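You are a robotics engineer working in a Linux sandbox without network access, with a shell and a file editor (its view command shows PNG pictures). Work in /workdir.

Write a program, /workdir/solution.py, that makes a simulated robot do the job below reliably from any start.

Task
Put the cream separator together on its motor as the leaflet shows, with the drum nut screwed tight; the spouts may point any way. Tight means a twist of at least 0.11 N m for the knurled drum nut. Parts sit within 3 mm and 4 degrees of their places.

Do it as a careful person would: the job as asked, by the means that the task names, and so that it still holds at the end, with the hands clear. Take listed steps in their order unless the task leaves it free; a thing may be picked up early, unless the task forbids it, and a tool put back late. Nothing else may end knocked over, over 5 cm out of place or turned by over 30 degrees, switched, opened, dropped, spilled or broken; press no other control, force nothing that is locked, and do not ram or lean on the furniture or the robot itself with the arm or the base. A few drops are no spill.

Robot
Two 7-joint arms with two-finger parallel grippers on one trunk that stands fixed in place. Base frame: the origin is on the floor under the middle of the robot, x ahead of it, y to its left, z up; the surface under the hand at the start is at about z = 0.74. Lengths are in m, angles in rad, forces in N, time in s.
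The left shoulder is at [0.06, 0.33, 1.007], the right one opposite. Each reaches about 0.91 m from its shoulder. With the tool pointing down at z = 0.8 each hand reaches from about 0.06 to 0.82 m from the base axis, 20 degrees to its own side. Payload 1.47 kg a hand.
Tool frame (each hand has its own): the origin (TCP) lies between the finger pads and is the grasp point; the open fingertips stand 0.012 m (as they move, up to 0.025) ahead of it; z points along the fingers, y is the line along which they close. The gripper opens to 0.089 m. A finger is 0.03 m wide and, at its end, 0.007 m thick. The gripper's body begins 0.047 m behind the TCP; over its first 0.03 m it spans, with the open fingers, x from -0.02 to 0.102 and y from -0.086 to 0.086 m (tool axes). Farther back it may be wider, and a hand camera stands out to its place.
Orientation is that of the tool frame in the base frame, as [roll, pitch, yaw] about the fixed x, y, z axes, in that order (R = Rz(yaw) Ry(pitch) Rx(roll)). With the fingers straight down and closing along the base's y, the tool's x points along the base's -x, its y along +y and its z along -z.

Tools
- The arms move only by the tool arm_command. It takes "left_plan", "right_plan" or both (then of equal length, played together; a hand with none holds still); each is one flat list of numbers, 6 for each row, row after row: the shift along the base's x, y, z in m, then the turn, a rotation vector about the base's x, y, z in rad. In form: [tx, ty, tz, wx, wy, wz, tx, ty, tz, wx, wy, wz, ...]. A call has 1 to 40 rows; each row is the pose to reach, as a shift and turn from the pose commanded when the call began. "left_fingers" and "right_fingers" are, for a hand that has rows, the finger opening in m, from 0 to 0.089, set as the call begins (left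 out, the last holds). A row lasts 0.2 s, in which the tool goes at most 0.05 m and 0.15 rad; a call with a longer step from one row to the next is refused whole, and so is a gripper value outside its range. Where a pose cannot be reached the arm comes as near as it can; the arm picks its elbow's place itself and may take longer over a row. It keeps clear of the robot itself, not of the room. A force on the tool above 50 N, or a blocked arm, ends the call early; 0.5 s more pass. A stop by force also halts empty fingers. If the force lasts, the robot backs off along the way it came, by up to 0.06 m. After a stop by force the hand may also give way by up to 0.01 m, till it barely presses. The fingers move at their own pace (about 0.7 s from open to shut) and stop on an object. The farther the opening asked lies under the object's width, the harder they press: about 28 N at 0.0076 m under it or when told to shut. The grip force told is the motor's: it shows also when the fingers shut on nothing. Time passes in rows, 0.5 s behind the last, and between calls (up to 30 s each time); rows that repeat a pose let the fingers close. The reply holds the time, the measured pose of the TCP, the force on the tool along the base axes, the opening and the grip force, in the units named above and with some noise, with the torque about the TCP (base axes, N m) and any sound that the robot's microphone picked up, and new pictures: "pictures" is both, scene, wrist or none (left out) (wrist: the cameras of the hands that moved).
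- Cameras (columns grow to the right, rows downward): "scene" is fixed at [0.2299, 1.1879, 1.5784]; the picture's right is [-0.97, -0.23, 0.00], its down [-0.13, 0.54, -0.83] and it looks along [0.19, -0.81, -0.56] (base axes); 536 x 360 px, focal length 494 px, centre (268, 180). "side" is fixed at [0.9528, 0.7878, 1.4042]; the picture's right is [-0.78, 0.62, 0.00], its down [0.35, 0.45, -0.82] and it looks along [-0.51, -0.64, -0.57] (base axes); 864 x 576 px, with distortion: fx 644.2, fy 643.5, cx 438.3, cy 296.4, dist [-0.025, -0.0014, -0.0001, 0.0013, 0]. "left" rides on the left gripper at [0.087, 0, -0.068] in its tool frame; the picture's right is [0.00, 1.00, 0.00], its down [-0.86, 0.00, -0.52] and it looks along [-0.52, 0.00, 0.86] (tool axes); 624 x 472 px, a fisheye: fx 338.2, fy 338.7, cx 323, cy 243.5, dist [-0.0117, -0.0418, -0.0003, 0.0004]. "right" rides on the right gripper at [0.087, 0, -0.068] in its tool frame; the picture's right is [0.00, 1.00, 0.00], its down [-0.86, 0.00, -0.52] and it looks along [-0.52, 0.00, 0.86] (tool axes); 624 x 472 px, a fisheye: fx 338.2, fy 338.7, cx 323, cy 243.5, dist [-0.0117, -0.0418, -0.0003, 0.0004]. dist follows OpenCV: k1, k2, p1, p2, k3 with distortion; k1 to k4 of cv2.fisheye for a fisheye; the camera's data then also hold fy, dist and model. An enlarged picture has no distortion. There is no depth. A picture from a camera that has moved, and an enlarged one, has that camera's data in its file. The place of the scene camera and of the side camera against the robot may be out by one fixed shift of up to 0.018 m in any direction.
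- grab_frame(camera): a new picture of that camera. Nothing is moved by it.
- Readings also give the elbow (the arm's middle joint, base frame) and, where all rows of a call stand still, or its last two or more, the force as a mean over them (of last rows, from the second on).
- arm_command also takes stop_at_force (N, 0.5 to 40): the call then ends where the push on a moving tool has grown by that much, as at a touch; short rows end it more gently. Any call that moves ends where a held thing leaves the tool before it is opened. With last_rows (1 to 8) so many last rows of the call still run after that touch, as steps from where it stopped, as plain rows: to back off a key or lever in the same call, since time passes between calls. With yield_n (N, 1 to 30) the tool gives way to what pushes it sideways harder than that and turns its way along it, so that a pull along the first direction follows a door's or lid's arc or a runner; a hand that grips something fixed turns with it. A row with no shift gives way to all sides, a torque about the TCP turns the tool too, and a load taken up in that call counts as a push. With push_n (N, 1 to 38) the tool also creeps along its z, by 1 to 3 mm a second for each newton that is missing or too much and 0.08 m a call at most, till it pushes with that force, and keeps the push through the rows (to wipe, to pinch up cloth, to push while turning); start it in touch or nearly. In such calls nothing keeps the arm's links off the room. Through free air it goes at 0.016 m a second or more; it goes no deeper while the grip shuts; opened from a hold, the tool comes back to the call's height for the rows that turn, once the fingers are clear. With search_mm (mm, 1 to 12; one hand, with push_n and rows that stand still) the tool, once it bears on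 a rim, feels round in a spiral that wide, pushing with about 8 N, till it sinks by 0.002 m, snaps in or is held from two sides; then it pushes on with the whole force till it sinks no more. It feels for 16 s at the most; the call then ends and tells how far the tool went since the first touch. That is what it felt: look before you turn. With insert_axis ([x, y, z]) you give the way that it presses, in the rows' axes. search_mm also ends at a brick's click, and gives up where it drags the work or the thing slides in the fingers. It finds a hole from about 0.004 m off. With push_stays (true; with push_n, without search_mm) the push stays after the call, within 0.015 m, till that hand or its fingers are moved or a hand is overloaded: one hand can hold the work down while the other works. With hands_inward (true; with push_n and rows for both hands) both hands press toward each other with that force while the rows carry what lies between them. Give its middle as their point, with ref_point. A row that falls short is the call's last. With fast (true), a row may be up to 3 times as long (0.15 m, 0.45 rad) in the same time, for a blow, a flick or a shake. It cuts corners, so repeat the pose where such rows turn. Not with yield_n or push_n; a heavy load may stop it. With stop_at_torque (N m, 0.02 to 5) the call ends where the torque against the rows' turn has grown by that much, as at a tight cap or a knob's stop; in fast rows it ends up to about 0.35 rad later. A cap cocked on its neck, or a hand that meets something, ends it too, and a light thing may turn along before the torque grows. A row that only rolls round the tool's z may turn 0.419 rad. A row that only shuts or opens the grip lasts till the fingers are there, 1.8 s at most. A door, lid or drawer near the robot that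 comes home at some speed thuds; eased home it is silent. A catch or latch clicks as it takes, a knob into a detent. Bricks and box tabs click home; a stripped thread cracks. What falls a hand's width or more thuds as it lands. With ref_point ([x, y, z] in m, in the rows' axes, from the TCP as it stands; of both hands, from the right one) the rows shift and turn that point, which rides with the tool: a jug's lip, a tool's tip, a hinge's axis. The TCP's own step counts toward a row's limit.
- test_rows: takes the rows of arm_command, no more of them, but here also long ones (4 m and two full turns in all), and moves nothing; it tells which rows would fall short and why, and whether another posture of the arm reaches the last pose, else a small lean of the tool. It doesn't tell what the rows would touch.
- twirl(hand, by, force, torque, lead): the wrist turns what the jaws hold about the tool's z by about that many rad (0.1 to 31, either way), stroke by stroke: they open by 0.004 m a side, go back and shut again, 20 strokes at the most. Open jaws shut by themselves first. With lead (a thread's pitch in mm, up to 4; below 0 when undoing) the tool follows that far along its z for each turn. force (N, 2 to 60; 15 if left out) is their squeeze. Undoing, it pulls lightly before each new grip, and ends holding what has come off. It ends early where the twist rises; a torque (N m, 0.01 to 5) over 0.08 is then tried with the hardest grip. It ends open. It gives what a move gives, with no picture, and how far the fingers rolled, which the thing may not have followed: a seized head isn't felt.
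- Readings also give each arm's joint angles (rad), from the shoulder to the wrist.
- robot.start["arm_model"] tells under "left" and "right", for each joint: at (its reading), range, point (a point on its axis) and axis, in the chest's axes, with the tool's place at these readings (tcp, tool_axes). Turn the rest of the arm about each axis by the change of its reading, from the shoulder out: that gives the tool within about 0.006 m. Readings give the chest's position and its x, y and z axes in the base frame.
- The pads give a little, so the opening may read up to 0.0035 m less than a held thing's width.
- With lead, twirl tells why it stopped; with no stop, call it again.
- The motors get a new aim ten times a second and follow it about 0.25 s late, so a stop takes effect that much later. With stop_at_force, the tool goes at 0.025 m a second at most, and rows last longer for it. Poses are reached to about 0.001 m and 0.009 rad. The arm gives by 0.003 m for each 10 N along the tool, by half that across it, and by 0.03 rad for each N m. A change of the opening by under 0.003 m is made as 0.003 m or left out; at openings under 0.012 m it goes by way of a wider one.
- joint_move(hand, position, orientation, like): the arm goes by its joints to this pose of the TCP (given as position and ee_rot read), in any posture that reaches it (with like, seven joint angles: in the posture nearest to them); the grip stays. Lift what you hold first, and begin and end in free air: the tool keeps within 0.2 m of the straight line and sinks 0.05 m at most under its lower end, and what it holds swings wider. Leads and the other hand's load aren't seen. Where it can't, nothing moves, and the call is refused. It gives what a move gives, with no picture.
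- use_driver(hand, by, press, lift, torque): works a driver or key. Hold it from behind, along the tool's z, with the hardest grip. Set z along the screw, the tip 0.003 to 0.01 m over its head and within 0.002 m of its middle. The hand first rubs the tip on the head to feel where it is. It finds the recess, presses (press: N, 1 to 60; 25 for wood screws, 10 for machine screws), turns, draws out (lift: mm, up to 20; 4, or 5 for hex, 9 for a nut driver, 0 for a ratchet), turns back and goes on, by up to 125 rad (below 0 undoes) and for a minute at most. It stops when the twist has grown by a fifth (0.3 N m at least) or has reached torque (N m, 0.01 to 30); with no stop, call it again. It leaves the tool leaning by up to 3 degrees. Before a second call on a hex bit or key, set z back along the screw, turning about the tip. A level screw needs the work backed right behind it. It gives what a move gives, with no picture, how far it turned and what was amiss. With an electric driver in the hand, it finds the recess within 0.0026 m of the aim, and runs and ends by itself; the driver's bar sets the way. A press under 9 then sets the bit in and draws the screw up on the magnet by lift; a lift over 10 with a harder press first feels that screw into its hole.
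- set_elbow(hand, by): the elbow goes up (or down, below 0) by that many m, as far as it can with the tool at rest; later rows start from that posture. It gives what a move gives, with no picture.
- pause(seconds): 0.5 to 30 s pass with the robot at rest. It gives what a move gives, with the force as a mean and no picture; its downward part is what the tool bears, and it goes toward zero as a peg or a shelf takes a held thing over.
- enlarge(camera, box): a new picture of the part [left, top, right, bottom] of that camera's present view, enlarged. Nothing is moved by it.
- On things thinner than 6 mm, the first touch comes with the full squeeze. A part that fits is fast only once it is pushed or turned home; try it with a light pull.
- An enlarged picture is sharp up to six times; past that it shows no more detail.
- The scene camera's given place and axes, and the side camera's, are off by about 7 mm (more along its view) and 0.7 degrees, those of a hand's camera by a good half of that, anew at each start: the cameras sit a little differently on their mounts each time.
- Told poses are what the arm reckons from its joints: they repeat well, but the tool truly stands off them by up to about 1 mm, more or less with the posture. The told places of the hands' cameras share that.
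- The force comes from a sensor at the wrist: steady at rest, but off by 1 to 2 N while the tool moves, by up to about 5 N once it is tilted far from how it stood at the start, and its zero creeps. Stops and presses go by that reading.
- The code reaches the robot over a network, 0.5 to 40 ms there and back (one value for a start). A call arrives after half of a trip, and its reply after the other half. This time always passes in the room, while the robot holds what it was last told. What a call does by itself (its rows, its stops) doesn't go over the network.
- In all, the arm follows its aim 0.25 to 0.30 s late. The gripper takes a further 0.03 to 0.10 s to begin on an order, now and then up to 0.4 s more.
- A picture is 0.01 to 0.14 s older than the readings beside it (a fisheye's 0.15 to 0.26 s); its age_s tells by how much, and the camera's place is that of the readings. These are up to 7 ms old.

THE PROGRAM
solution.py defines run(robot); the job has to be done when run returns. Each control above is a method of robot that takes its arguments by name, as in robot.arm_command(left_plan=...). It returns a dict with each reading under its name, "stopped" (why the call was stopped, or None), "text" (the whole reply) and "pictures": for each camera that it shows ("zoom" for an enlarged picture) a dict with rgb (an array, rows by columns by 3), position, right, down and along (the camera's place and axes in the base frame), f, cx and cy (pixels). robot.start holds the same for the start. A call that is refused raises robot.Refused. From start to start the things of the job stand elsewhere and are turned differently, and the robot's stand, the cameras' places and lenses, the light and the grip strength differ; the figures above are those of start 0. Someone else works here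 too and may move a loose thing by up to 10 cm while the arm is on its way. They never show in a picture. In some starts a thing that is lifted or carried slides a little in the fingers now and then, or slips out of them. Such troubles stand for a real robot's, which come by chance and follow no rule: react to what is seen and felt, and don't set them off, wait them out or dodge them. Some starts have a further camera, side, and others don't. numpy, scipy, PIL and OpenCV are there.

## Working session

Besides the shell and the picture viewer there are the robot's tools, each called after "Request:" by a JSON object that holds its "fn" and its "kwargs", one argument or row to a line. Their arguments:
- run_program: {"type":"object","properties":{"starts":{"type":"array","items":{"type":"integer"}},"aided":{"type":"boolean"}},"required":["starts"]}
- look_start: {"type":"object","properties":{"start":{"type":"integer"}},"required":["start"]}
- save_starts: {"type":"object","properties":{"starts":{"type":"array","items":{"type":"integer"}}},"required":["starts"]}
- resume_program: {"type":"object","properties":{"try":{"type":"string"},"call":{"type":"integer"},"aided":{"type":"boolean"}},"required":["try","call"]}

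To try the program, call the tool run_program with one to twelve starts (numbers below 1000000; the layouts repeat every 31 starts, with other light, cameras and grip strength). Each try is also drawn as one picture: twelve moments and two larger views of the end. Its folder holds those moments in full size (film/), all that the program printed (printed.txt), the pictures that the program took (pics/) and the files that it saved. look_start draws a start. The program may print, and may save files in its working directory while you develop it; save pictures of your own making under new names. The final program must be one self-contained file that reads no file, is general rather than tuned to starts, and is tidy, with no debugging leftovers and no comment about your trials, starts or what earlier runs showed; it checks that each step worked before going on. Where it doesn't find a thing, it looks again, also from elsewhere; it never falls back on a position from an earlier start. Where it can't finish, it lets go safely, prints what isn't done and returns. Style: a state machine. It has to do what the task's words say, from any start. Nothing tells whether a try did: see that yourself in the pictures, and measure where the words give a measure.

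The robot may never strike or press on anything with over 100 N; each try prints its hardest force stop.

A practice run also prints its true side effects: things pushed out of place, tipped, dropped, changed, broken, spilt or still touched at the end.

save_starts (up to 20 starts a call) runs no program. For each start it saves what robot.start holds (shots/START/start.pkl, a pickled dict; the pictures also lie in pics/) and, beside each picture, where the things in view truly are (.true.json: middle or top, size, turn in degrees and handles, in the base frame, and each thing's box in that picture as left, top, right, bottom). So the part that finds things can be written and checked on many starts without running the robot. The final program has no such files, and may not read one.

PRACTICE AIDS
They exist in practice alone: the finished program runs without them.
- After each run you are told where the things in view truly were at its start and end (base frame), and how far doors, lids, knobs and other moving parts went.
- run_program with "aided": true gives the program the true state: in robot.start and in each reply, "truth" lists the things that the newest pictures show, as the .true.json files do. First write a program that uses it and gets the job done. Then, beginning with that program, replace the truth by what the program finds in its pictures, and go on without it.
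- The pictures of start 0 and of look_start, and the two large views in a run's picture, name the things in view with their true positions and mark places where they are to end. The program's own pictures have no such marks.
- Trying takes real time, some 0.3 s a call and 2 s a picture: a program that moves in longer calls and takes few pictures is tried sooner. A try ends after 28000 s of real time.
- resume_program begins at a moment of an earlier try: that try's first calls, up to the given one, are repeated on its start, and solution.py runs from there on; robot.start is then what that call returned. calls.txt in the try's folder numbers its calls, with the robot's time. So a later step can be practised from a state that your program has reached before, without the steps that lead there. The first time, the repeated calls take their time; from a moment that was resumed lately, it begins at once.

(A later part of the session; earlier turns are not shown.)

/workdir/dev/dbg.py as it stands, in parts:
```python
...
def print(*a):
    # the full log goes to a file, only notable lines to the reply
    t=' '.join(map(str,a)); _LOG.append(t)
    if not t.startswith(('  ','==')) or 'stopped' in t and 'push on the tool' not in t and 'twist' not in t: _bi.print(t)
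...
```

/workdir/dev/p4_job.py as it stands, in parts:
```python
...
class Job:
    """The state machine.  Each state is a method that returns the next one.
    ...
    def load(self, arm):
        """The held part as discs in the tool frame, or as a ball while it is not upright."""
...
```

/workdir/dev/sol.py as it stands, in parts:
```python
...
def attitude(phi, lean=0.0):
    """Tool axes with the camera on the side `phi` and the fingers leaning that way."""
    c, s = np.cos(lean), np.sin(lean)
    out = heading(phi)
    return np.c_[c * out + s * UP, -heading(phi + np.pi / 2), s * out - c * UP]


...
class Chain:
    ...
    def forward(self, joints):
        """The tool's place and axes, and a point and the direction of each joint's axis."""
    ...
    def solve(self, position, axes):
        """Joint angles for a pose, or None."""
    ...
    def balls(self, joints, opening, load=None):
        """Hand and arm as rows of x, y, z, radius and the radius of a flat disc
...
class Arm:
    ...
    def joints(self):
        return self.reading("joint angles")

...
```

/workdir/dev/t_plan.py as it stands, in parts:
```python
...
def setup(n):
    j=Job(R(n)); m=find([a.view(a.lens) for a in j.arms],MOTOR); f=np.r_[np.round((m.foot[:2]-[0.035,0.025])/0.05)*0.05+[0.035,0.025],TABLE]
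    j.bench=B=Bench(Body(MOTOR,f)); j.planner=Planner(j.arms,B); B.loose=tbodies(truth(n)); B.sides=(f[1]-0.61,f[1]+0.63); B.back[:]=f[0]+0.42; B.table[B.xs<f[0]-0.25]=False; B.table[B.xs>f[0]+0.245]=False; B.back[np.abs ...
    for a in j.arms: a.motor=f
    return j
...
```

View /workdir/runs/017_start3/film.png

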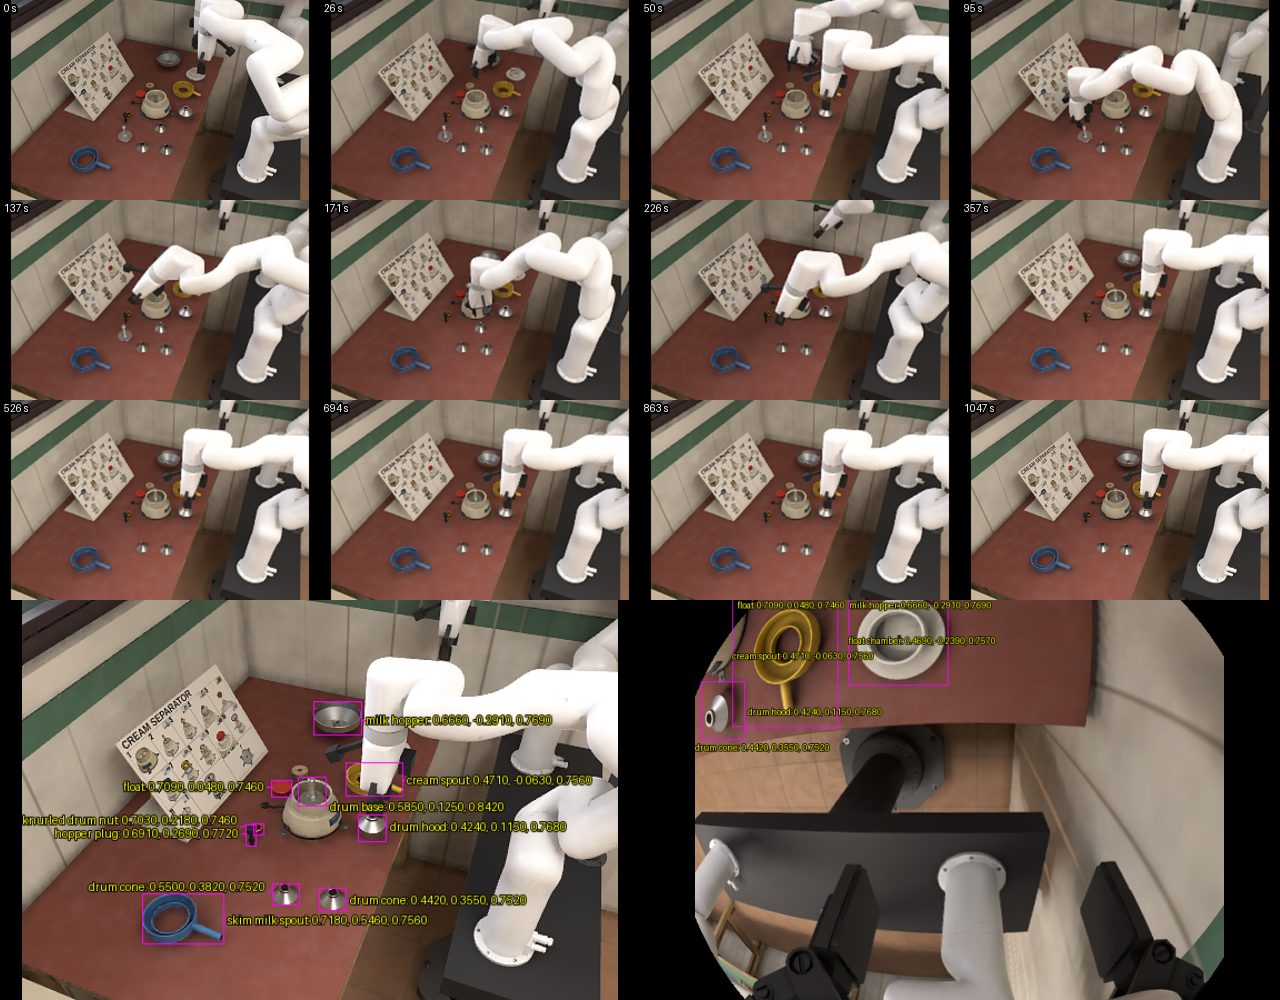

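```bash
cd /workdir && python3 - <<'E'
import cv2,numpy as np,json,glob
rows=[]
for n in range(32):
    for c in ('scene','side'):
        f=f'shots/{n}/pics/000_{c}.json'
        try: d=json.load(open(f))
        except: continue
        # highest z seen on the wall plane y=-0.5 at the picture's top edge
        p=np.array(d['position']); r=np.array(d['along'])-np.array(d['down'])*d['cy']/d['f']
        if r[1]<-0.1:
            t=(-0.55-p[1])/r[1]; rows.append((round(p[2]+t*r[2],2),round(p[0]+t*r[0],2),n,c))
rows.sort(reverse=True); print(rows[:12])
ims=[cv2.resize(cv2.imread(f'shots/{n}/pics/000_{c}.png'),(640,427)) for _,_,n,c in rows[:6]]
cv2.imwrite('pics/shelf.png',np.vstack([np.hstack(ims[:3]),np.hstack(ims[3:])]))
E
```

```text
[(np.float64(1.46), np.float64(0.91), 3, 'side'), (np.float64(1.38), np.float64(0.79), 6, 'side'), (np.float64(1.34), np.float64(0.83), 5, 'side'), (np.float64(1.29), np.float64(0.83), 30, 'side'), (np.float64(1.29), np.float64(0.74), 11, 'scene'), (np.float64(1.28), np.float64(0.8), 31, 'side'), (np.float64(1.2), np.float64(0.93), 19, 'scene'), (np.float64(1.2), np.float64(0.84), 17, 'side'), (np.float64(1.18), np.float64(0.66), 22, 'side'), (np.float64(1.15), np.float64(0.7), 11, 'side'), (np.float64(1.14), np.float64(0.92), 18, 'side'), (np.float64(1.14), np.float64(0.64), 0, 'scene')]
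```

View /workdir/pics/shelf.png

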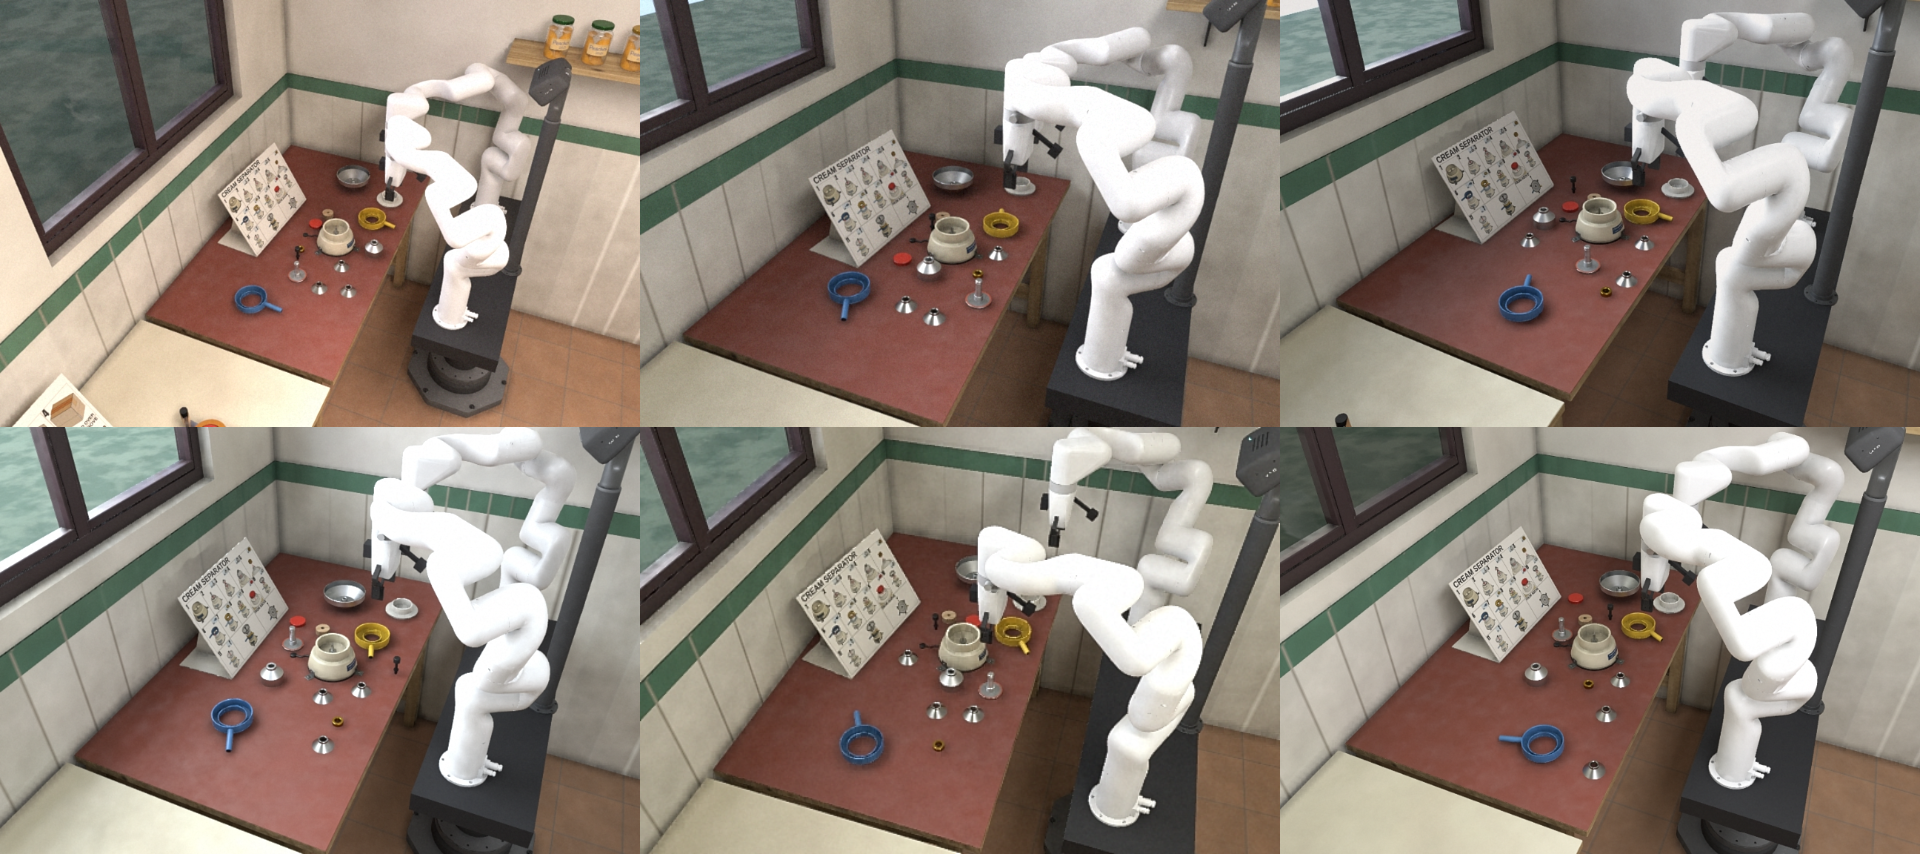

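```bash
cd /workdir && python3 - <<'E'
import cv2,numpy as np,json
im=cv2.imread('shots/3/pics/000_side.png'); print(im.shape)
c=im[0:200,640:864]; c=cv2.resize(c,None,fx=5,fy=5,interpolation=cv2.INTER_CUBIC)
for k in range(0,224,20): cv2.putText(c,str(640+k),(k*5,12),0,0.45,(255,0,0),1); cv2.line(c,(k*5,14),(k*5,24),(255,0,0))
for k in range(0,200,20): cv2.putText(c,str(k),(0,k*5+4),0,0.45,(255,0,0),1); cv2.line(c,(30,k*5),(40,k*5),(255,0,0))
cv2.imwrite('pics/shelf2.png',c); print(open('shots/3/pics/000_side.json').read())
E
```

```text
(576, 864, 3)
{"position": [-0.0472, 1.7583, 2.3269], "right": [-0.924, -0.3825, 0.0], "down": [-0.2462, 0.5948, -0.7652], "along": [0.2927, -0.707, -0.6438], "f": 771.2, "cx": 438.3, "cy": 296.4, "fy": 770.4, "dist": [-0.025, -0.0014, -0.0001, 0.0013, 0], "model": "radial", "age_s": 0.124}
```

View /workdir/pics/shelf2.png

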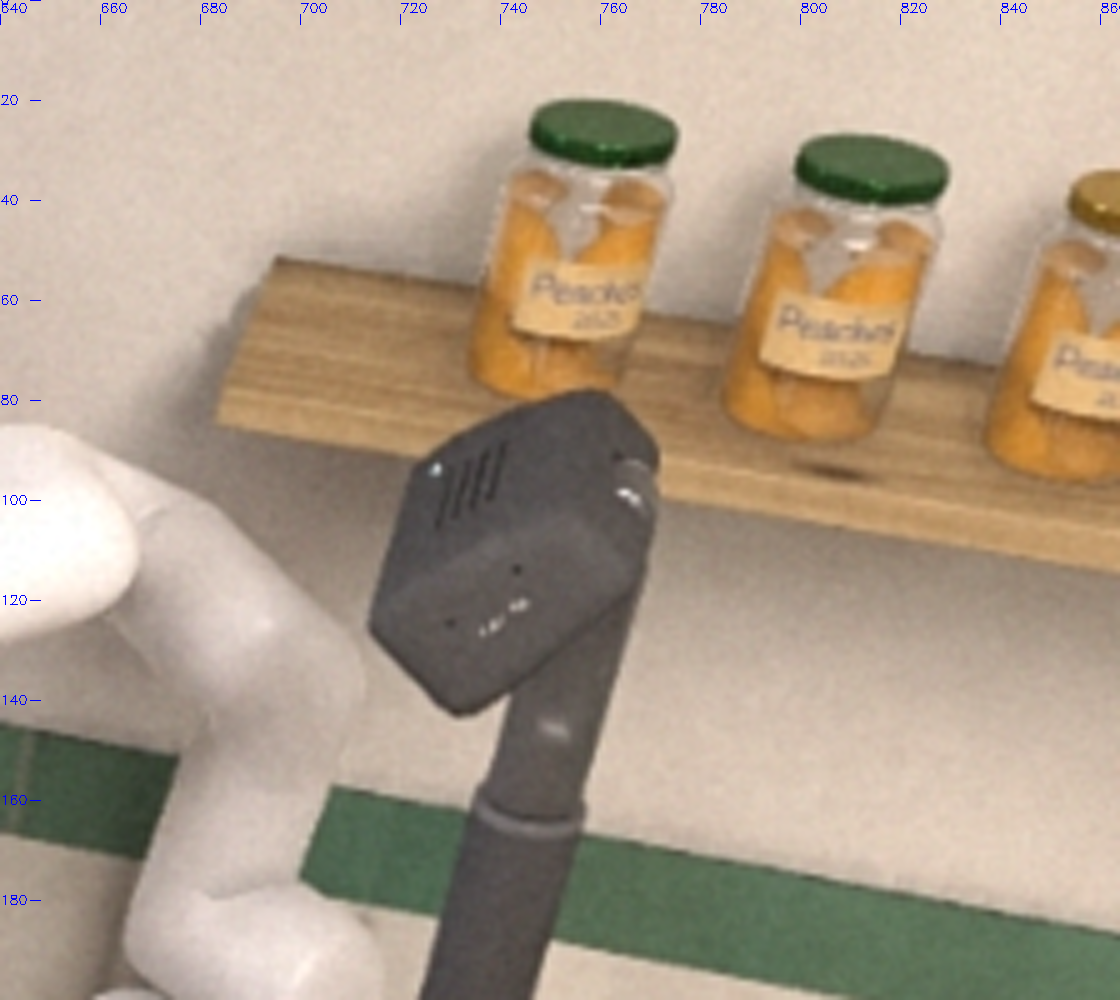

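```bash
cd /workdir && python3 - <<'E'
import cv2,numpy as np,json,sys
sys.path.insert(0,'dev')
d=json.load(open('shots/3/pics/000_side.json'))
K=np.array([[d['f'],0,d['cx']],[0,d['fy'],d['cy']],[0,0,1]]); A=np.array([d['right'],d['down'],d['along']]).T; p=np.array(d['position'])
def ray(u): x=cv2.undistortPoints(np.array([[u]],float),K,np.array(d['dist'],float))[0,0]; return A@np.r_[x,1]
def at(u,ax,v): r=ray(u); return p+r*(v-p[ax])/r[ax]
k=864/640
print('table corner far',at((290*k,146*k),2,0.74),'near',at((421*k,167*k),2,0.74))
for y in (-0.485,-0.5,-0.52):
    c=at((695.5,52),1,y); f=at((684,81),2,c[2]); print(y,c.round(3),f.round(3),at((683.5,85.5),1,f[1]).round(3))
from t_plan import *
np.set_printoptions(precision=3,suppress=True,linewidth=200)
for n in (8,7,3):
    j=setup(n); a=j.arms[1]; q=a.chain.solve(*a.parking)
    for t in (0,0.25,0.5,0.75,1):
        qq=a.joints+t*(q-a.joints); _,_,P,L=a.chain.forward(qq); print(n,t,qq,'elbow',P[3],'wrist',P[4],'forearm back',a.chain.balls(qq,0.089)[-1,:3])
E
sed -n 1,12p runs/017_start3/full.txt | cut -c1-200; grep sides runs/01[67]*/full.txt | cut -c1-80 | sort -u | head -40
```

```text
table corner far [ 1.06074965 -0.4555735   0.74      ] near [ 0.39440295 -0.52895504  0.74      ]
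-0.485 [ 0.088 -0.485  1.451] [ 0.089 -0.275  1.451] [ 0.087 -0.275  1.439]
-0.5 [ 0.089 -0.5    1.445] [ 0.09  -0.288  1.445] [ 0.088 -0.288  1.433]
-0.52 [ 0.09  -0.52   1.437] [ 0.091 -0.307  1.437] [ 0.09  -0.307  1.425]
8 0 [ 0.661 -0.176  0.024  1.808  0.003  1.508 -2.456] elbow [ 0.06  -0.329  1.305] wrist [ 0.328 -0.11   1.361] forearm back [ 0.077 -0.315  1.381]
8 0.25 [ 0.496 -0.286  0.018  1.939  0.002  1.487 -1.842] elbow [ 0.031 -0.345  1.303] wrist [ 0.334 -0.174  1.352] forearm back [ 0.052 -0.333  1.378]
8 0.5 [ 0.33  -0.395  0.012  2.069  0.001  1.467 -1.228] elbow [-0.001 -0.35   1.297] wrist [ 0.328 -0.234  1.339] forearm back [ 0.023 -0.342  1.373]
8 0.75 [ 0.165 -0.505  0.006  2.2    0.001  1.446 -0.614] elbow [-0.034 -0.346  1.289] wrist [ 0.31  -0.286  1.323] forearm back [-0.008 -0.341  1.363]
8 1 [-0.    -0.614  0.     2.33  -0.     1.426 -0.   ] elbow [-0.066 -0.33   1.277] wrist [ 0.284 -0.33   1.304] forearm back [-0.037 -0.33   1.351]
7 0 [ 0.524 -0.105 -0.009  1.965  0.     1.283 -2.627] elbow [ 0.079 -0.32   1.304] wrist [ 0.384 -0.147  1.28 ] forearm back [ 0.113 -0.301  1.373]
7 0.25 [ 0.393 -0.233 -0.007  2.056 -0.     1.319 -1.97 ] elbow [ 0.045 -0.337  1.304] wrist [ 0.37  -0.204  1.293] forearm back [ 0.079 -0.323  1.375]
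7 0.5 [ 0.262 -0.36  -0.004  2.148 -0.     1.354 -1.314] elbow [ 0.008 -0.344  1.3  ] wrist [ 0.347 -0.255  1.302] forearm back [ 0.041 -0.336  1.372]
7 0.75 [ 0.131 -0.488 -0.002  2.239 -0.     1.39  -0.657] elbow [-0.03  -0.342  1.29 ] wrist [ 0.318 -0.297  1.305] forearm back [ 0.001 -0.338  1.364]
7 1 [-0.    -0.615  0.     2.331 -0.     1.426 -0.   ] elbow [-0.066 -0.33   1.277] wrist [ 0.284 -0.33   1.304] forearm back [-0.038 -0.33   1.351]
3 0 [ 0.922 -0.166 -0.407  2.004 -0.068  1.29  -2.601] elbow [ 0.076 -0.343  1.304] wrist [ 0.38  -0.168  1.284] forearm back [ 0.112 -0.328  1.374]
3 0.25 [ 0.691 -0.278 -0.305  2.086 -0.051  1.324 -1.951] elbow [ 0.045 -0.363  1.303] wrist [ 0.369 -0.226  1.293] forearm back [ 0.081 -0.354  1.373]
3 0.5 [ 0.461 -0.39  -0.203  2.167 -0.034  1.358 -1.301] elbow [ 0.007 -0.368  1.298] wrist [ 0.346 -0.274  1.301] forearm back [ 0.041 -0.364  1.369]
3 0.75 [ 0.23  -0.503 -0.102  2.249 -0.017  1.392 -0.65 ] elbow [-0.032 -0.357  1.289] wrist [ 0.316 -0.308  1.305] forearm back [-0.    -0.356  1.362]
3 1 [-0.    -0.615  0.     2.331 -0.     1.426 -0.   ] elbow [-0.066 -0.33   1.277] wrist [ 0.284 -0.33   1.304] forearm back [-0.038 -0.33   1.351]
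kind B
== find_motor drum base call 0 t 0 cpu 0
== calibrate drum base call 0 t 0 cpu 1
   left [-0.07 -0.49 -7.43  6.35 -2.39  0.2 ] [586.05 124.48 740.  ]
   right [-5.03 -1.49  3.22 -6.21  0.63  6.57] [584.63 124.85 740.  ]
== survey drum base call 37 t 53 cpu 5
   milk hopper [ 665.5 -291.2  740. ] tilt 0.0 sc 0.87 true [ 666. -291.] foot 740 tilt 0 yaw -171.0
   cream spout [494.6 -64.1 740. ] tilt 0.0 sc 0.88 pipe 174 true [495.4 -65.1] foot 740 tilt 0 yaw 175.0
   float chamber [ 469.1 -238.   740.1] tilt 0.0 sc 0.86 true [ 469. -239.] foot 740 tilt 0 yaw -91.0
   skim milk spout [754.7 545.7 740. ] tilt 0.0 sc 0.84 pipe -180 true [751.5 546. ] foot 740 tilt 0 yaw 180.0
   drum base [654.2 357.4 740. ] tilt 0.0 sc 0.80 true [653. 357.] foot 740 tilt 0 yaw -170.0
   drum hood [425.8 115.2 740. ] tilt 0.0 sc 0.82 true [424. 115.] foot 740 tilt 0 yaw 116.0
runs/016_start40/full.txt:   sides [-0.62  0.63] back [0.15 0.15 0.42 0.42 0.42 
runs/016_start44/full.txt:   sides [-0.62  0.62] back [0.15 0.15 0.42 0.42 0.42 
runs/016_start45/full.txt:   sides [-0.62  0.62] back [0.15 0.15 0.41 0.41 0.41 
runs/016_start46/full.txt:   sides [-0.62  0.62] back [0.15 0.15 0.41 0.41 0.21 
runs/016_start48/full.txt:   sides [-0.62  0.62] back [0.15 0.15 0.42 0.42 0.42 
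runs/016_start49/full.txt:   sides [-0.62  0.63] back [0.15 0.15 0.41 0.41 0.41 
runs/016_start51/full.txt:   sides [-0.62  0.63] back [0.15 0.15 0.42 0.42 0.24 
runs/016_start51/full.txt:   sides [-0.62  0.63] back [0.15 0.15 0.42 0.42 0.42 
runs/016_start53/full.txt:   sides [-0.62  0.62] back [0.15 0.15 0.41 0.41 0.28 
runs/016_start54/full.txt:   sides [-0.62  0.62] back [0.15 0.15 0.42 0.42 0.29 
runs/016_start54/full.txt:   sides [-0.62  0.63] back [0.15 0.15 0.42 0.42 0.29 
runs/016_start55/full.txt:   sides [-0.62  0.63] back [0.15 0.15 0.41 0.41 0.41 
runs/017_start1/full.txt:   sides [-0.62  0.63] back [0.15 0.15 0.41 0.41 0.41 0
runs/017_start10/full.txt:   sides [-0.62  0.62] back [0.15 0.15 0.42 0.42 0.42 
runs/017_start10/full.txt:   sides [-0.62  0.63] back [0.15 0.15 0.42 0.42 0.42 
runs/017_start13/full.txt:   sides [-0.62  0.62] back [0.15 0.15 0.41 0.41 0.41 
runs/017_start2/full.txt:   sides [-0.62  0.62] back [0.15 0.15 0.42 0.42 0.27 0
runs/017_start2/full.txt:   sides [-0.62  0.63] back [0.15 0.15 0.42 0.42 0.27 0
runs/017_start3/full.txt:   sides [-0.62  0.62] back [0.15 0.15 0.42 0.42 0.42 0
runs/017_start3/full.txt:   sides [-0.62  0.63] back [0.15 0.15 0.42 0.42 0.42 0
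runs/017_start4/full.txt:   sides [-0.62  0.62] back [0.15 0.15 0.42 0.42 0.42 0
runs/017_start4/full.txt:   sides [-0.62  0.63] back [0.15 0.15 0.42 0.42 0.42 0
runs/017_start5/full.txt:   sides [-0.62  0.62] back [0.15 0.15 0.42 0.42 0.42 0
runs/017_start5/full.txt:   sides [-0.62  0.63] back [0.15 0.15 0.42 0.42 0.42 0
runs/017_start6/full.txt:   sides [-0.62  0.62] back [0.15 0.15 0.41 0.41 0.41 0
runs/017_start6/full.txt:   sides [-0.62  0.63] back [0.15 0.15 0.41 0.41 0.41 0
runs/017_start7/full.txt:   sides [-0.62  0.63] back [0.15 0.15 0.41 0.37 0.26 0
runs/017_start7/full.txt:   sides [-0.62  0.63] back [0.15 0.15 0.41 0.39 0.26 0
runs/017_start7/full.txt:   sides [-0.62  0.63] back [0.15 0.15 0.41 0.41 0.26 0
```

```bash
cd /workdir && cp solution.py dev/e8_full.py && cat dev/sol.py > solution.py && cat >> solution.py <<'E'

def run(robot):
    import pickle
    s=robot.start
    print(s['text'][:1500])
    print([s[k] for k in ('right_joint angles','right_position','right_elbow')])
E
python3 -c "import solution"
```

```text
(no output)
```

Request:
{"fn": "resume_program", "kwargs": {
  "try": "017_start8",
  "call": 3
}}

```text
start 8: the program ran to its end; ended at 8 s after 0 calls; force stops 0; side effects: none; picture: runs/018_start8/film.png
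truly, at the start (base frame, m): drum base middle [0.4, 0.198, 0.778], turned -96.0 degrees; drum cone middle [0.409, 0.372, 0.752], turned -120.0 degrees; drum cone middle [0.584, 0.358, 0.752], turned 140.0 degrees; drum cone middle [0.54, 0.532, 0.752], turned -44.0 degrees; drum hood middle [0.648, 0.246, 0.77], turned 154.0 degrees; skim milk spout middle [0.766, 0.402, 0.756], turned 157.0 degrees; cream spout middle [0.436, -0.046, 0.756], turned -116.0 degrees; float chamber middle [0.489, -0.255, 0.757], turned 71.0 degrees; float middle [0.501, 0.246, 0.746], turned -7.0 degrees; milk hopper middle [0.742, -0.25, 0.769], turned 79.0 degrees; hopper plug middle [0.792, 0.086, 0.772], turned 147.0 degrees; knurled drum nut middle [0.383, 0.274, 0.746], turned 98.0 degrees
truly, at the end (base frame, m): drum base middle [0.4, 0.198, 0.778], turned -96.0 degrees; drum cone middle [0.409, 0.372, 0.752], turned -120.0 degrees; drum cone middle [0.584, 0.358, 0.752], turned 140.0 degrees; drum cone middle [0.54, 0.532, 0.752], turned -44.0 degrees; drum hood middle [0.648, 0.246, 0.77], turned 154.0 degrees; skim milk spout middle [0.766, 0.402, 0.756], turned 157.0 degrees; cream spout middle [0.436, -0.046, 0.756], turned -116.0 degrees; float chamber middle [0.489, -0.255, 0.757], turned 71.0 degrees; float middle [0.501, 0.246, 0.746], turned -7.0 degrees; milk hopper middle [0.742, -0.25, 0.769], turned 79.0 degrees; hopper plug middle [0.792, 0.086, 0.772], turned 147.0 degrees; knurled drum nut middle [0.383, 0.274, 0.746], turned 98.0 degrees
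time: 8.2
left_position: [0.3603, 0.3303, 1.0568]
left_ee_rot: [3.138, 0.0, -0.003]
left_force: [-0.2, -0.1, -0.3]
left_moment: [0.0, -0.04, 0.0]
left_opening: 0.0887
left_grip_force: 0.0
left_joint angles: [0.023, -0.613, -0.019, 2.33, -0.007, 1.426, 0.005]
left_elbow: [-0.066, 0.3341, 1.2771]
right_position: [0.4011, -0.1319, 1.0847]
right_ee_rot: [-3.114, -0.005, 2.344]
right_force: [0.0, -0.4, 0.0]
right_moment: [0.06, 0.0, 0.0]
right_opening: 0.0887
right_grip_force: 0.0
right_joint angles: [0.524, -0.26, 0.003, 1.967, 0.0, 1.461, -1.819]
right_elbow: [0.039, -0.342, 1.304]
the right forearm leant on something, up to 54 N
chest position: [0.0001, -0.0002, 1.0068]
chest axes: [[1.0, 0.0, 0.0], [0.0, 1.0, 0.0], [0.0, 0.0, 1.0]]
hardest press of base, trunk or arm so far: 52 N
stops so far: 1
stopped (right hand): the arm was blocked (forearm on something outside); the commanded pose is now the measured one
[[0.524, -0.26, 0.003, 1.967, 0.0, 1.461, -1.819], [0.4011, -0.1319, 1.0847], [0.039, -0.342, 1.304]]
```

Request:
{"fn": "resume_program", "kwargs": {
  "try": "017_start3",
  "call": 157
}}

```text
start 3: the program ran to its end; ended at 277 s after 0 calls; force stops 0; side effects: separator cone2 on the floor; picture: runs/019_start3/film.png
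truly, at the start (base frame, m): drum base middle [0.653, 0.357, 0.778], turned -170.0 degrees; drum cone middle [0.55, 0.382, 0.752], turned -175.0 degrees; drum cone middle [0.442, 0.355, 0.752], turned 18.0 degrees; drum cone middle [0.514, 0.242, 0.752], turned -132.0 degrees; drum hood middle [0.424, 0.115, 0.768], turned 116.0 degrees; skim milk spout middle [0.718, 0.546, 0.756], turned 180.0 degrees; cream spout middle [0.471, -0.063, 0.756], turned 175.0 degrees; float chamber middle [0.469, -0.239, 0.757], turned -91.0 degrees; float middle [0.709, 0.048, 0.746], turned 164.0 degrees; milk hopper middle [0.666, -0.291, 0.769], turned -171.0 degrees; hopper plug middle [0.691, 0.269, 0.772], turned -127.0 degrees; knurled drum nut middle [0.703, 0.218, 0.746], turned 22.0 degrees; round block middle [0.685, -0.03, 0.75], turned -90.0 degrees
truly, at the end (base frame, m): drum base middle [0.585, 0.125, 0.842], turned 168.0 degrees; drum cone middle [0.55, 0.382, 0.752], turned -175.0 degrees; drum cone middle [0.442, 0.355, 0.752], turned 18.0 degrees; drum cone middle [-0.804, 0.933, 0.012], turned 144.0 degrees; drum hood middle [0.424, 0.115, 0.768], turned 116.0 degrees; skim milk spout middle [0.718, 0.546, 0.756], turned 180.0 degrees; cream spout middle [0.471, -0.063, 0.756], turned 175.0 degrees; float chamber middle [0.469, -0.239, 0.757], turned -91.0 degrees; float middle [0.709, 0.048, 0.746], turned 164.0 degrees; milk hopper middle [0.666, -0.291, 0.769], turned -171.0 degrees; hopper plug middle [0.691, 0.269, 0.772], turned -127.0 degrees; knurled drum nut middle [0.703, 0.218, 0.746], turned 22.0 degrees
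time: 277.0
left_position: [0.6444, 0.4257, 1.0694]
left_ee_rot: [-3.14, -0.098, 0.002]
left_force: [-0.1, 0.3, -0.1]
left_moment: [-0.04, -0.01, -0.02]
left_opening: 0.0439
left_grip_force: 0.1
left_joint angles: [-0.145, 0.328, -0.031, 1.351, 0.026, 1.367, -0.175]
left_elbow: [0.2021, 0.352, 1.2681]
right_position: [0.414, -0.2223, 1.068]
right_ee_rot: [-3.126, 0.031, 0.004]
right_force: [0.0, 0.2, 0.4]
right_moment: [-0.01, -0.01, 0.01]
right_opening: 0.0887
right_grip_force: 0.1
right_joint angles: [0.267, -0.347, 0.012, 2.094, 0.028, 1.421, 0.271]
right_elbow: [0.011, -0.3432, 1.3001]
the right forearm leant on something, up to 152 N
chest position: [-0.0, 0.0, 1.0071]
chest axes: [[1.0, 0.0, 0.0], [0.0, 1.0, 0.0], [0.0, 0.0, 1.0]]
hardest press of base, trunk or arm so far: 111 N
stops so far: 1
stopped (right hand): the arm was blocked (forearm on something outside); the commanded pose is now the measured one
[[0.267, -0.347, 0.012, 2.094, 0.028, 1.421, 0.271], [0.414, -0.2223, 1.068], [0.011, -0.3432, 1.3001]]
```

```bash
cd /workdir && python3 - <<'E'
import sys; sys.path.insert(0,'dev')
from t_plan import *
np.set_printoptions(precision=3,suppress=True,linewidth=200)
def axis(a,q):
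    _,_,P,L=a.chain.forward(np.array(q)); e,w=P[3],P[4]; back=L[4]*np.sign(L[4]@(e-w)); knee=w+back*((e-w)@back)
    print('  elbow',e,'wrist',w,'knee',knee,'slope %.1f'%np.degrees(np.arcsin(back[2])),'len',np.linalg.norm(knee-w).round(3), 'at d=.06',knee-0.06*back,'d=.1',knee-0.1*back)
j=setup(8); a=j.arms[1]; print('8 start'); axis(a,a.joints); print('8 hit'); axis(a,[0.524, -0.26, 0.003, 1.967, 0.0, 1.461, -1.819])
j=setup(3); a=j.arms[1]; print('3 hit'); axis(a,[0.267, -0.347, 0.012, 2.094, 0.028, 1.421, 0.271])
print('park'); axis(a,a.chain.solve(*a.parking))
for n in (3,7,18,25,27,14,16):
    j=setup(n); a=j.arms[1]; print(n,j.bench.motor.foot,'start'); axis(a,a.joints)
j=setup(3); a=j.arms[1]
for lk in sum(Job.LOOKOUTS,()):
    place=j.bench.motor.foot+[lk[0],-lk[1],0.33]; print(lk); axis(a,a.chain.solve(place,attitude(0,lk[2])))
E
```

```text
8 start
  elbow [ 0.06  -0.329  1.305] wrist [ 0.328 -0.11   1.361] knee [ 0.063 -0.326  1.382] slope 3.5 len 0.343 at d=.06 [ 0.109 -0.288  1.378] d=.1 [ 0.14  -0.263  1.376]
8 hit
  elbow [ 0.039 -0.342  1.303] wrist [ 0.341 -0.166  1.334] knee [ 0.048 -0.337  1.38 ] slope 7.8 len 0.343 at d=.06 [ 0.099 -0.307  1.372] d=.1 [ 0.133 -0.287  1.367]
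3 hit
  elbow [ 0.011 -0.343  1.3  ] wrist [ 0.349 -0.246  1.317] knee [ 0.024 -0.339  1.377] slope 10.1 len 0.342 at d=.06 [ 0.081 -0.322  1.366] d=.1 [ 0.119 -0.312  1.359]
park
  elbow [-0.066 -0.33   1.277] wrist [ 0.284 -0.33   1.304] knee [-0.055 -0.33   1.353] slope 8.3 len 0.342 at d=.06 [ 0.004 -0.33   1.345] d=.1 [ 0.044 -0.33   1.339]
3 [0.585 0.125 0.74 ] start
  elbow [ 0.076 -0.343  1.304] wrist [ 0.38  -0.168  1.284] knee [ 0.097 -0.337  1.378] slope 16.0 len 0.342 at d=.06 [ 0.147 -0.307  1.362] d=.1 [ 0.18  -0.287  1.351]
7 [0.585 0.125 0.74 ] start
  elbow [ 0.079 -0.32   1.304] wrist [ 0.384 -0.147  1.28 ] knee [ 0.098 -0.309  1.378] slope 16.6 len 0.342 at d=.06 [ 0.148 -0.28   1.361] d=.1 [ 0.182 -0.262  1.35 ]
18 [0.485 0.125 0.74 ] start
  elbow [ 0.06  -0.326  1.304] wrist [ 0.33  -0.102  1.318] knee [ 0.07  -0.317  1.381] slope 10.6 len 0.343 at d=.06 [ 0.116 -0.279  1.37 ] d=.1 [ 0.146 -0.254  1.362]
25 [0.535 0.125 0.74 ] start
  elbow [ 0.052 -0.335  1.305] wrist [ 0.325 -0.119  1.352] knee [ 0.057 -0.33   1.382] slope 5.1 len 0.343 at d=.06 [ 0.104 -0.293  1.376] d=.1 [ 0.135 -0.268  1.373]
27 [0.535 0.125 0.74 ] start
  elbow [ 0.052 -0.338  1.304] wrist [ 0.325 -0.12   1.336] knee [ 0.06  -0.332  1.381] slope 7.6 len 0.342 at d=.06 [ 0.106 -0.295  1.373] d=.1 [ 0.137 -0.27   1.368]
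14 [0.635 0.075 0.74 ] start
  elbow [ 0.058 -0.327  1.305] wrist [ 0.328 -0.105  1.338] knee [ 0.065 -0.32   1.382] slope 7.3 len 0.342 at d=.06 [ 0.111 -0.282  1.374] d=.1 [ 0.142 -0.257  1.369]
16 [0.635 0.075 0.74 ] start
  elbow [ 0.056 -0.369  1.302] wrist [ 0.322 -0.149  1.363] knee [ 0.063 -0.372  1.379] slope 2.7 len 0.342 at d=.06 [ 0.109 -0.333  1.376] d=.1 [ 0.139 -0.307  1.374]
(-0.13, 0.27, 0.2)
  elbow [ 0.03  -0.346  1.303] wrist [ 0.341 -0.182  1.299] knee [ 0.046 -0.337  1.378] slope 13.4 len 0.342 at d=.06 [ 0.098 -0.31   1.364] d=.1 [ 0.132 -0.292  1.355]
(-0.03, 0.27, 0.65)
  elbow [ 0.047 -0.336  1.304] wrist [ 0.361 -0.196  1.232] knee [ 0.076 -0.323  1.375] slope 24.6 len 0.342 at d=.06 [ 0.126 -0.301  1.35 ] d=.1 [ 0.159 -0.286  1.333]
(-0.1, 0.36, 0.35)
  elbow [-0.007 -0.348  1.297] wrist [ 0.332 -0.258  1.277] knee [ 0.014 -0.342  1.371] slope 16.0 len 0.342 at d=.06 [ 0.07  -0.327  1.355] d=.1 [ 0.107 -0.318  1.344]
(0.0, 0.14, 0.5)
  elbow [ 0.137 -0.275  1.289] wrist [ 0.42  -0.07   1.261] knee [ 0.155 -0.261  1.363] slope 17.3 len 0.342 at d=.06 [ 0.202 -0.228  1.345] d=.1 [ 0.233 -0.205  1.334]
(-0.16, 0.12, -0.1)
  elbow [ 0.127 -0.272  1.291] wrist [ 0.392 -0.044  1.321] knee [ 0.135 -0.266  1.368] slope 7.9 len 0.342 at d=.06 [ 0.18  -0.227  1.36 ] d=.1 [ 0.21  -0.201  1.355]
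(0.06, 0.3, 0.1)
  elbow [ 0.212 -0.288  1.259] wrist [ 0.548 -0.196  1.308] knee [ 0.219 -0.286  1.337] slope 4.8 len 0.342 at d=.06 [ 0.276 -0.27   1.332] d=.1 [ 0.315 -0.26   1.328]
```

```bash
cd /workdir
grep -v "^   [a-z].*tilt 0.0 sc 0.[6-9]" runs/017_start1/full.txt | cut -c1-230 | head -120
```

```text
kind A
== find_motor drum base call 0 t 0 cpu 0
== calibrate drum base call 0 t 0 cpu 2
   left [ 2.46  0.19 -7.13 -3.94  3.46 -2.83] [585.81 -25.62 740.  ]
   right [-2.96  3.16 -5.9   5.57  4.16  5.45] [584.37 -24.4  740.  ]
== survey drum base call 38 t 55 cpu 6
   sides [-0.62  0.63] back [0.15 0.15 0.41 0.41 0.41 0.39 0.27 0.25 0.23 0.22 0.41 0.41 0.41 0.15]
   plan left lean 0.3 side 0 phi -0.4 -0.6
== approach hopper plug call 50 t 66 cpu 29
   found sc 0.87 hopper plug [732.3  53.7 739.9] tilt 0.0 sc 0.00 true [732.  54.] foot 740 tilt 0 yaw -178.0
   [67 arm_command ['heard: thud']]
DROPPED tilt hopper plug [741.   -1.5 808.6] tilt 47.1 sc 0.00 -> true [719. 151.] foot 731 tilt 85 yaw -179.0
carry the hopper plug has left the fingers
== recover hopper plug call 72 t 115 cpu 30
== survey hopper plug call 73 t 117 cpu 30
   hopper plug [845.4  56.1 740. ] tilt 0.0 sc 0.59 true [719. 151.] foot 731 tilt 85 yaw -179.0
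   sides [-0.62  0.63] back [0.15 0.15 0.41 0.41 0.41 0.41 0.26 0.25 0.23 0.22 0.41 0.41 0.41 0.15]
the drum hood has to be stood elsewhere first
   plan left lean 0 side 0 phi -1.0 -0.7
== approach drum hood call 86 t 129 cpu 53
   found sc 0.85 drum hood [612.2 109.8 739.7] tilt 0.0 sc 0.00 true [611. 110.] foot 740 tilt 0 yaw -175.0
== set_down drum hood call 98 t 165 cpu 54
   held drum hood [612.7 110.1 785.6] tilt 0.1 sc 0.82 slid(tool) [ 0.15 -0.45  0.07] open 30.7 true [612. 111.] foot 786 tilt 0 yaw -175.0
   held drum hood [594.7 174.5 790.4] tilt 0.2 sc 0.86 slid(tool) [ 0.19 -0.2   0.32] open 30.7 true [594. 175.] foot 790 tilt 0 yaw -169.0
   let go at drum hood [515.5 415.3 740. ] tilt 0.1 sc 0.00 seat 812
choose there is no way to take the hopper plug
== recover drum hood call 108 t 179 cpu 56
== survey hopper plug call 109 t 182 cpu 56
   sides [-0.62  0.63] back [0.15 0.15 0.41 0.41 0.41 0.41 0.26 0.25 0.23 0.22 0.41 0.41 0.41 0.15]
choose there is no way to take the hopper plug
== recover drum hood call 121 t 194 cpu 80
== survey hopper plug call 122 t 218 cpu 80
   sides [-0.62  0.63] back [0.15 0.15 0.41 0.41 0.41 0.41 0.26 0.25 0.23 0.22 0.41 0.41 0.41 0.15]
== seek drum hood call 134 t 228 cpu 103
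seek: hopper plug [716.2 181.7 745.3] tilt 85.5 sc 0.76 [721. 150. 748.] true [719. 151.] foot 731 tilt 85 yaw -179.0
the hopper plug has to be stood elsewhere first
   plan left lean -0.1 side -1 phi -1.4 -1.4
== approach hopper plug call 145 t 265 cpu 128
   found sc 0.83 hopper plug [715.6 182.4 744.5] tilt 84.6 sc 0.83 true [719. 151.] foot 731 tilt 85 yaw -179.0
== set_down hopper plug call 156 t 304 cpu 129
   held hopper plug [714.9 181.9 830.7] tilt 84.8 sc 0.86 slid(tool) [ 0.6   0.48 -1.28] open 22.1 true [719. 151.] foot 816 tilt 85 yaw -177.0
   held hopper plug [590.9 176.2 790. ] tilt 8.9 sc 0.88 slid(tool) [-0.63  0.33  0.64] open 22.1 true [594. 175.] foot 788 tilt 9 yaw -178.0
   [167 arm_command ['the left forearm leant on something, up to 29 N']]
   let go at hopper plug [591.1 177.7 743.2] tilt 8.3 sc 0.00 seat 740
   [168 arm_command stopped: stopped in row 1 (left hand): the arm was blocked; the commanded pose is now the measured one]
   [168 arm_command ['the left forearm leant on something, up to 29 N']]
== survey hopper plug call 169 t 321 cpu 130
   hopper plug [851.6  52.5 740.1] tilt 0.0 sc 0.56 true [711. 114.] foot 732 tilt 85 yaw -126.0
   sides [-0.62  0.63] back [0.15 0.15 0.41 0.41 0.41 0.41 0.26 0.25 0.23 0.22 0.41 0.41 0.41 0.15]
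choose there is no way to take the hopper plug
== recover hopper plug call 182 t 334 cpu 156
== survey hopper plug call 183 t 360 cpu 156
   sides [-0.62  0.63] back [0.15 0.15 0.41 0.41 0.41 0.41 0.26 0.25 0.23 0.22 0.41 0.41 0.41 0.15]
choose there is no way to take the hopper plug
== recover hopper plug call 195 t 370 cpu 182
== survey hopper plug call 196 t 397 cpu 182
   hopper plug [847.5  58.4 740. ] tilt 0.0 sc 0.58 true [711. 114.] foot 732 tilt 85 yaw -126.0
   sides [-0.62  0.63] back [0.15 0.15 0.41 0.41 0.41 0.41 0.26 0.25 0.23 0.22 0.41 0.41 0.41 0.15]
choose there is no way to take the hopper plug
== recover hopper plug call 208 t 408 cpu 207
== finish hopper plug call 209 t 434 cpu 207
FAILED hopper plug
   plan left lean 0 side 0 phi -0.1 -0.3
== approach drum hood call 211 t 438 cpu 207
   found sc 0.83 drum hood [515.7 415.2 739.8] tilt 0.0 sc 0.00 true [515. 416.] foot 740 tilt 0 yaw -158.0
DROPPED tilt drum hood [516.2 479.  797.6] tilt 59.0 sc 0.00 -> true [520. 508.] foot 740 tilt 0 yaw -58.0
carry the drum hood has left the fingers
== recover drum hood call 234 t 461 cpu 208
== survey drum hood call 235 t 462 cpu 208
   sides [-0.62  0.63] back [0.15 0.15 0.41 0.41 0.41 0.41 0.26 0.25 0.23 0.23 0.41 0.41 0.41 0.15]
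   plan left lean 0 side 0 phi -0.8 -0.9
== approach drum hood call 274 t 554 cpu 342
   found sc 0.83 drum hood [521.3 507.8 739.5] tilt 0.0 sc 0.00 true [520. 508.] foot 740 tilt 0 yaw -58.0
RECOVERED drum hood troubles 1
== set_down drum hood call 286 t 597 cpu 343
   held drum hood [521.7 507.8 785.8] tilt 0.1 sc 0.88 slid(tool) [ 0.45 -0.88 -0.95] open 30.7 true [521. 508.] foot 786 tilt 0 yaw -57.0
   held drum hood [515.2 414.8 789.6] tilt 0.2 sc 0.86 slid(tool) [0.02 0.41 0.29] open 30.7 true [514. 416.] foot 790 tilt 0 yaw -51.0
   let go at drum hood [514.2 414.4 739.9] tilt 0.4 sc 0.00 seat 812
   plan left lean 0 side 0 phi -0.6 -0.6
== approach drum base call 296 t 611 cpu 344
   found sc 0.91 drum base [443.5  92.8 739.9] tilt 0.0 sc 0.00 true [443.  94.] foot 740 tilt 0 yaw -78.0
DROPPED tilt drum base [403.6  41.5 814.4] tilt 65.2 sc 0.00 -> true [392. -15.] foot 740 tilt 0 yaw -123.0
carry the drum base has left the fingers
== recover drum base call 315 t 632 cpu 345
== survey drum base call 316 t 633 cpu 345
   sides [-0.62  0.63] back [0.15 0.15 0.41 0.41 0.41 0.41 0.27 0.25 0.23 0.22 0.41 0.41 0.41 0.15]
   plan right lean 0 side 0 phi 0.5 0.5
== approach drum base call 342 t 682 cpu 415
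   found sc 0.87 drum base [391.2 -14.2 739.6] tilt 0.0 sc 0.00 true [392. -15.] foot 740 tilt 0 yaw -123.0
RECOVERED drum base troubles 1
== set_down drum base call 353 t 725 cpu 416
   held drum base [390.7 -12.5 792.6] tilt 0.7 sc 0.83 slid(tool) [ 0.31 -1.33 -0.25] open 17.6 true [392. -13.] foot 792 tilt 0 yaw -123.0
   held drum base [ 435.2 -465.   790.1] tilt 0.3 sc 0.80 slid(tool) [-0.3   0.28  0.07] open 17.6 true [ 436. -466.] foot 790 tilt 0 yaw -134.0
   let go at drum base [ 435.1 -464.9  740.1] tilt 0.1 sc 0.00 seat 804
   plan right lean 0 side 0 phi -1.5 0.2
== approach float call 365 t 740 cpu 417
   found sc 0.79 float [ 553.4 -179.4  739.9] tilt 0.0 sc 0.00 true [ 554. -180.] foot 740 tilt 0 yaw -125.0
   [385 arm_command stopped: stopped in row 2 (right hand): the force on the tool passed its limit at 58 N (the readings are from after the stop); the commanded pose is now the me]
carry stopped in row 2 (right hand): the force on the tool passed its limit at 58 N (the readings are from after the stop); the commanded pose is now the measured one
== recover float call 385 t 767 cpu 417
== set_down float call 385 t 767 cpu 417
   held float [ 629.2 -162.1  778.4] tilt 48.7 sc 0.71 slid(tool) [-0.81  1.29 -0.27] open 56.3 true [ 625. -161.] foot 748 tilt 49 yaw -79.0
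set_down there is no room to put the float down
== recover float call 387 t 768 cpu 454
== set_down float call 387 t 768 cpu 454
   held float [ 629.3 -162.1  778.4] tilt 48.7 sc 0.73 slid(tool) [0.03 0.01 0.05] open 56.3 true [ 625. -161.] foot 748 tilt 49 yaw -79.0
set_down there is no room to put the float down
== recover float call 388 t 768 cpu 492
== set_down float call 388 t 768 cpu 492
   held float [ 629.3 -162.1  778.4] tilt 48.8 sc 0.72 slid(tool) [ 0.   -0.02  0.01] open 56.3 true [ 625. -161.] foot 748 tilt 49 yaw -79.0
set_down there is no room to put the float down
== recover float call 389 t 768 cpu 530
== set_down float call 389 t 768 cpu 530
   held float [ 629.3 -162.1  778.4] tilt 48.8 sc 0.72 slid(tool) [-0.01  0.    0.01] open 56.3 true [ 625. -161.] foot 748 tilt 49 yaw -79.0
set_down there is no room to put the float down
== recover float call 390 t 768 cpu 569
== set_down float call 390 t 768 cpu 569
   held float [ 629.3 -162.1  778.3] tilt 48.8 sc 0.73 slid(tool) [-0.   -0.    0.01] open 56.3 true [ 625. -161.] foot 748 tilt 49 yaw -79.0
set_down there is no room to put the float down
== recover float call 391 t 768 cpu 607
```

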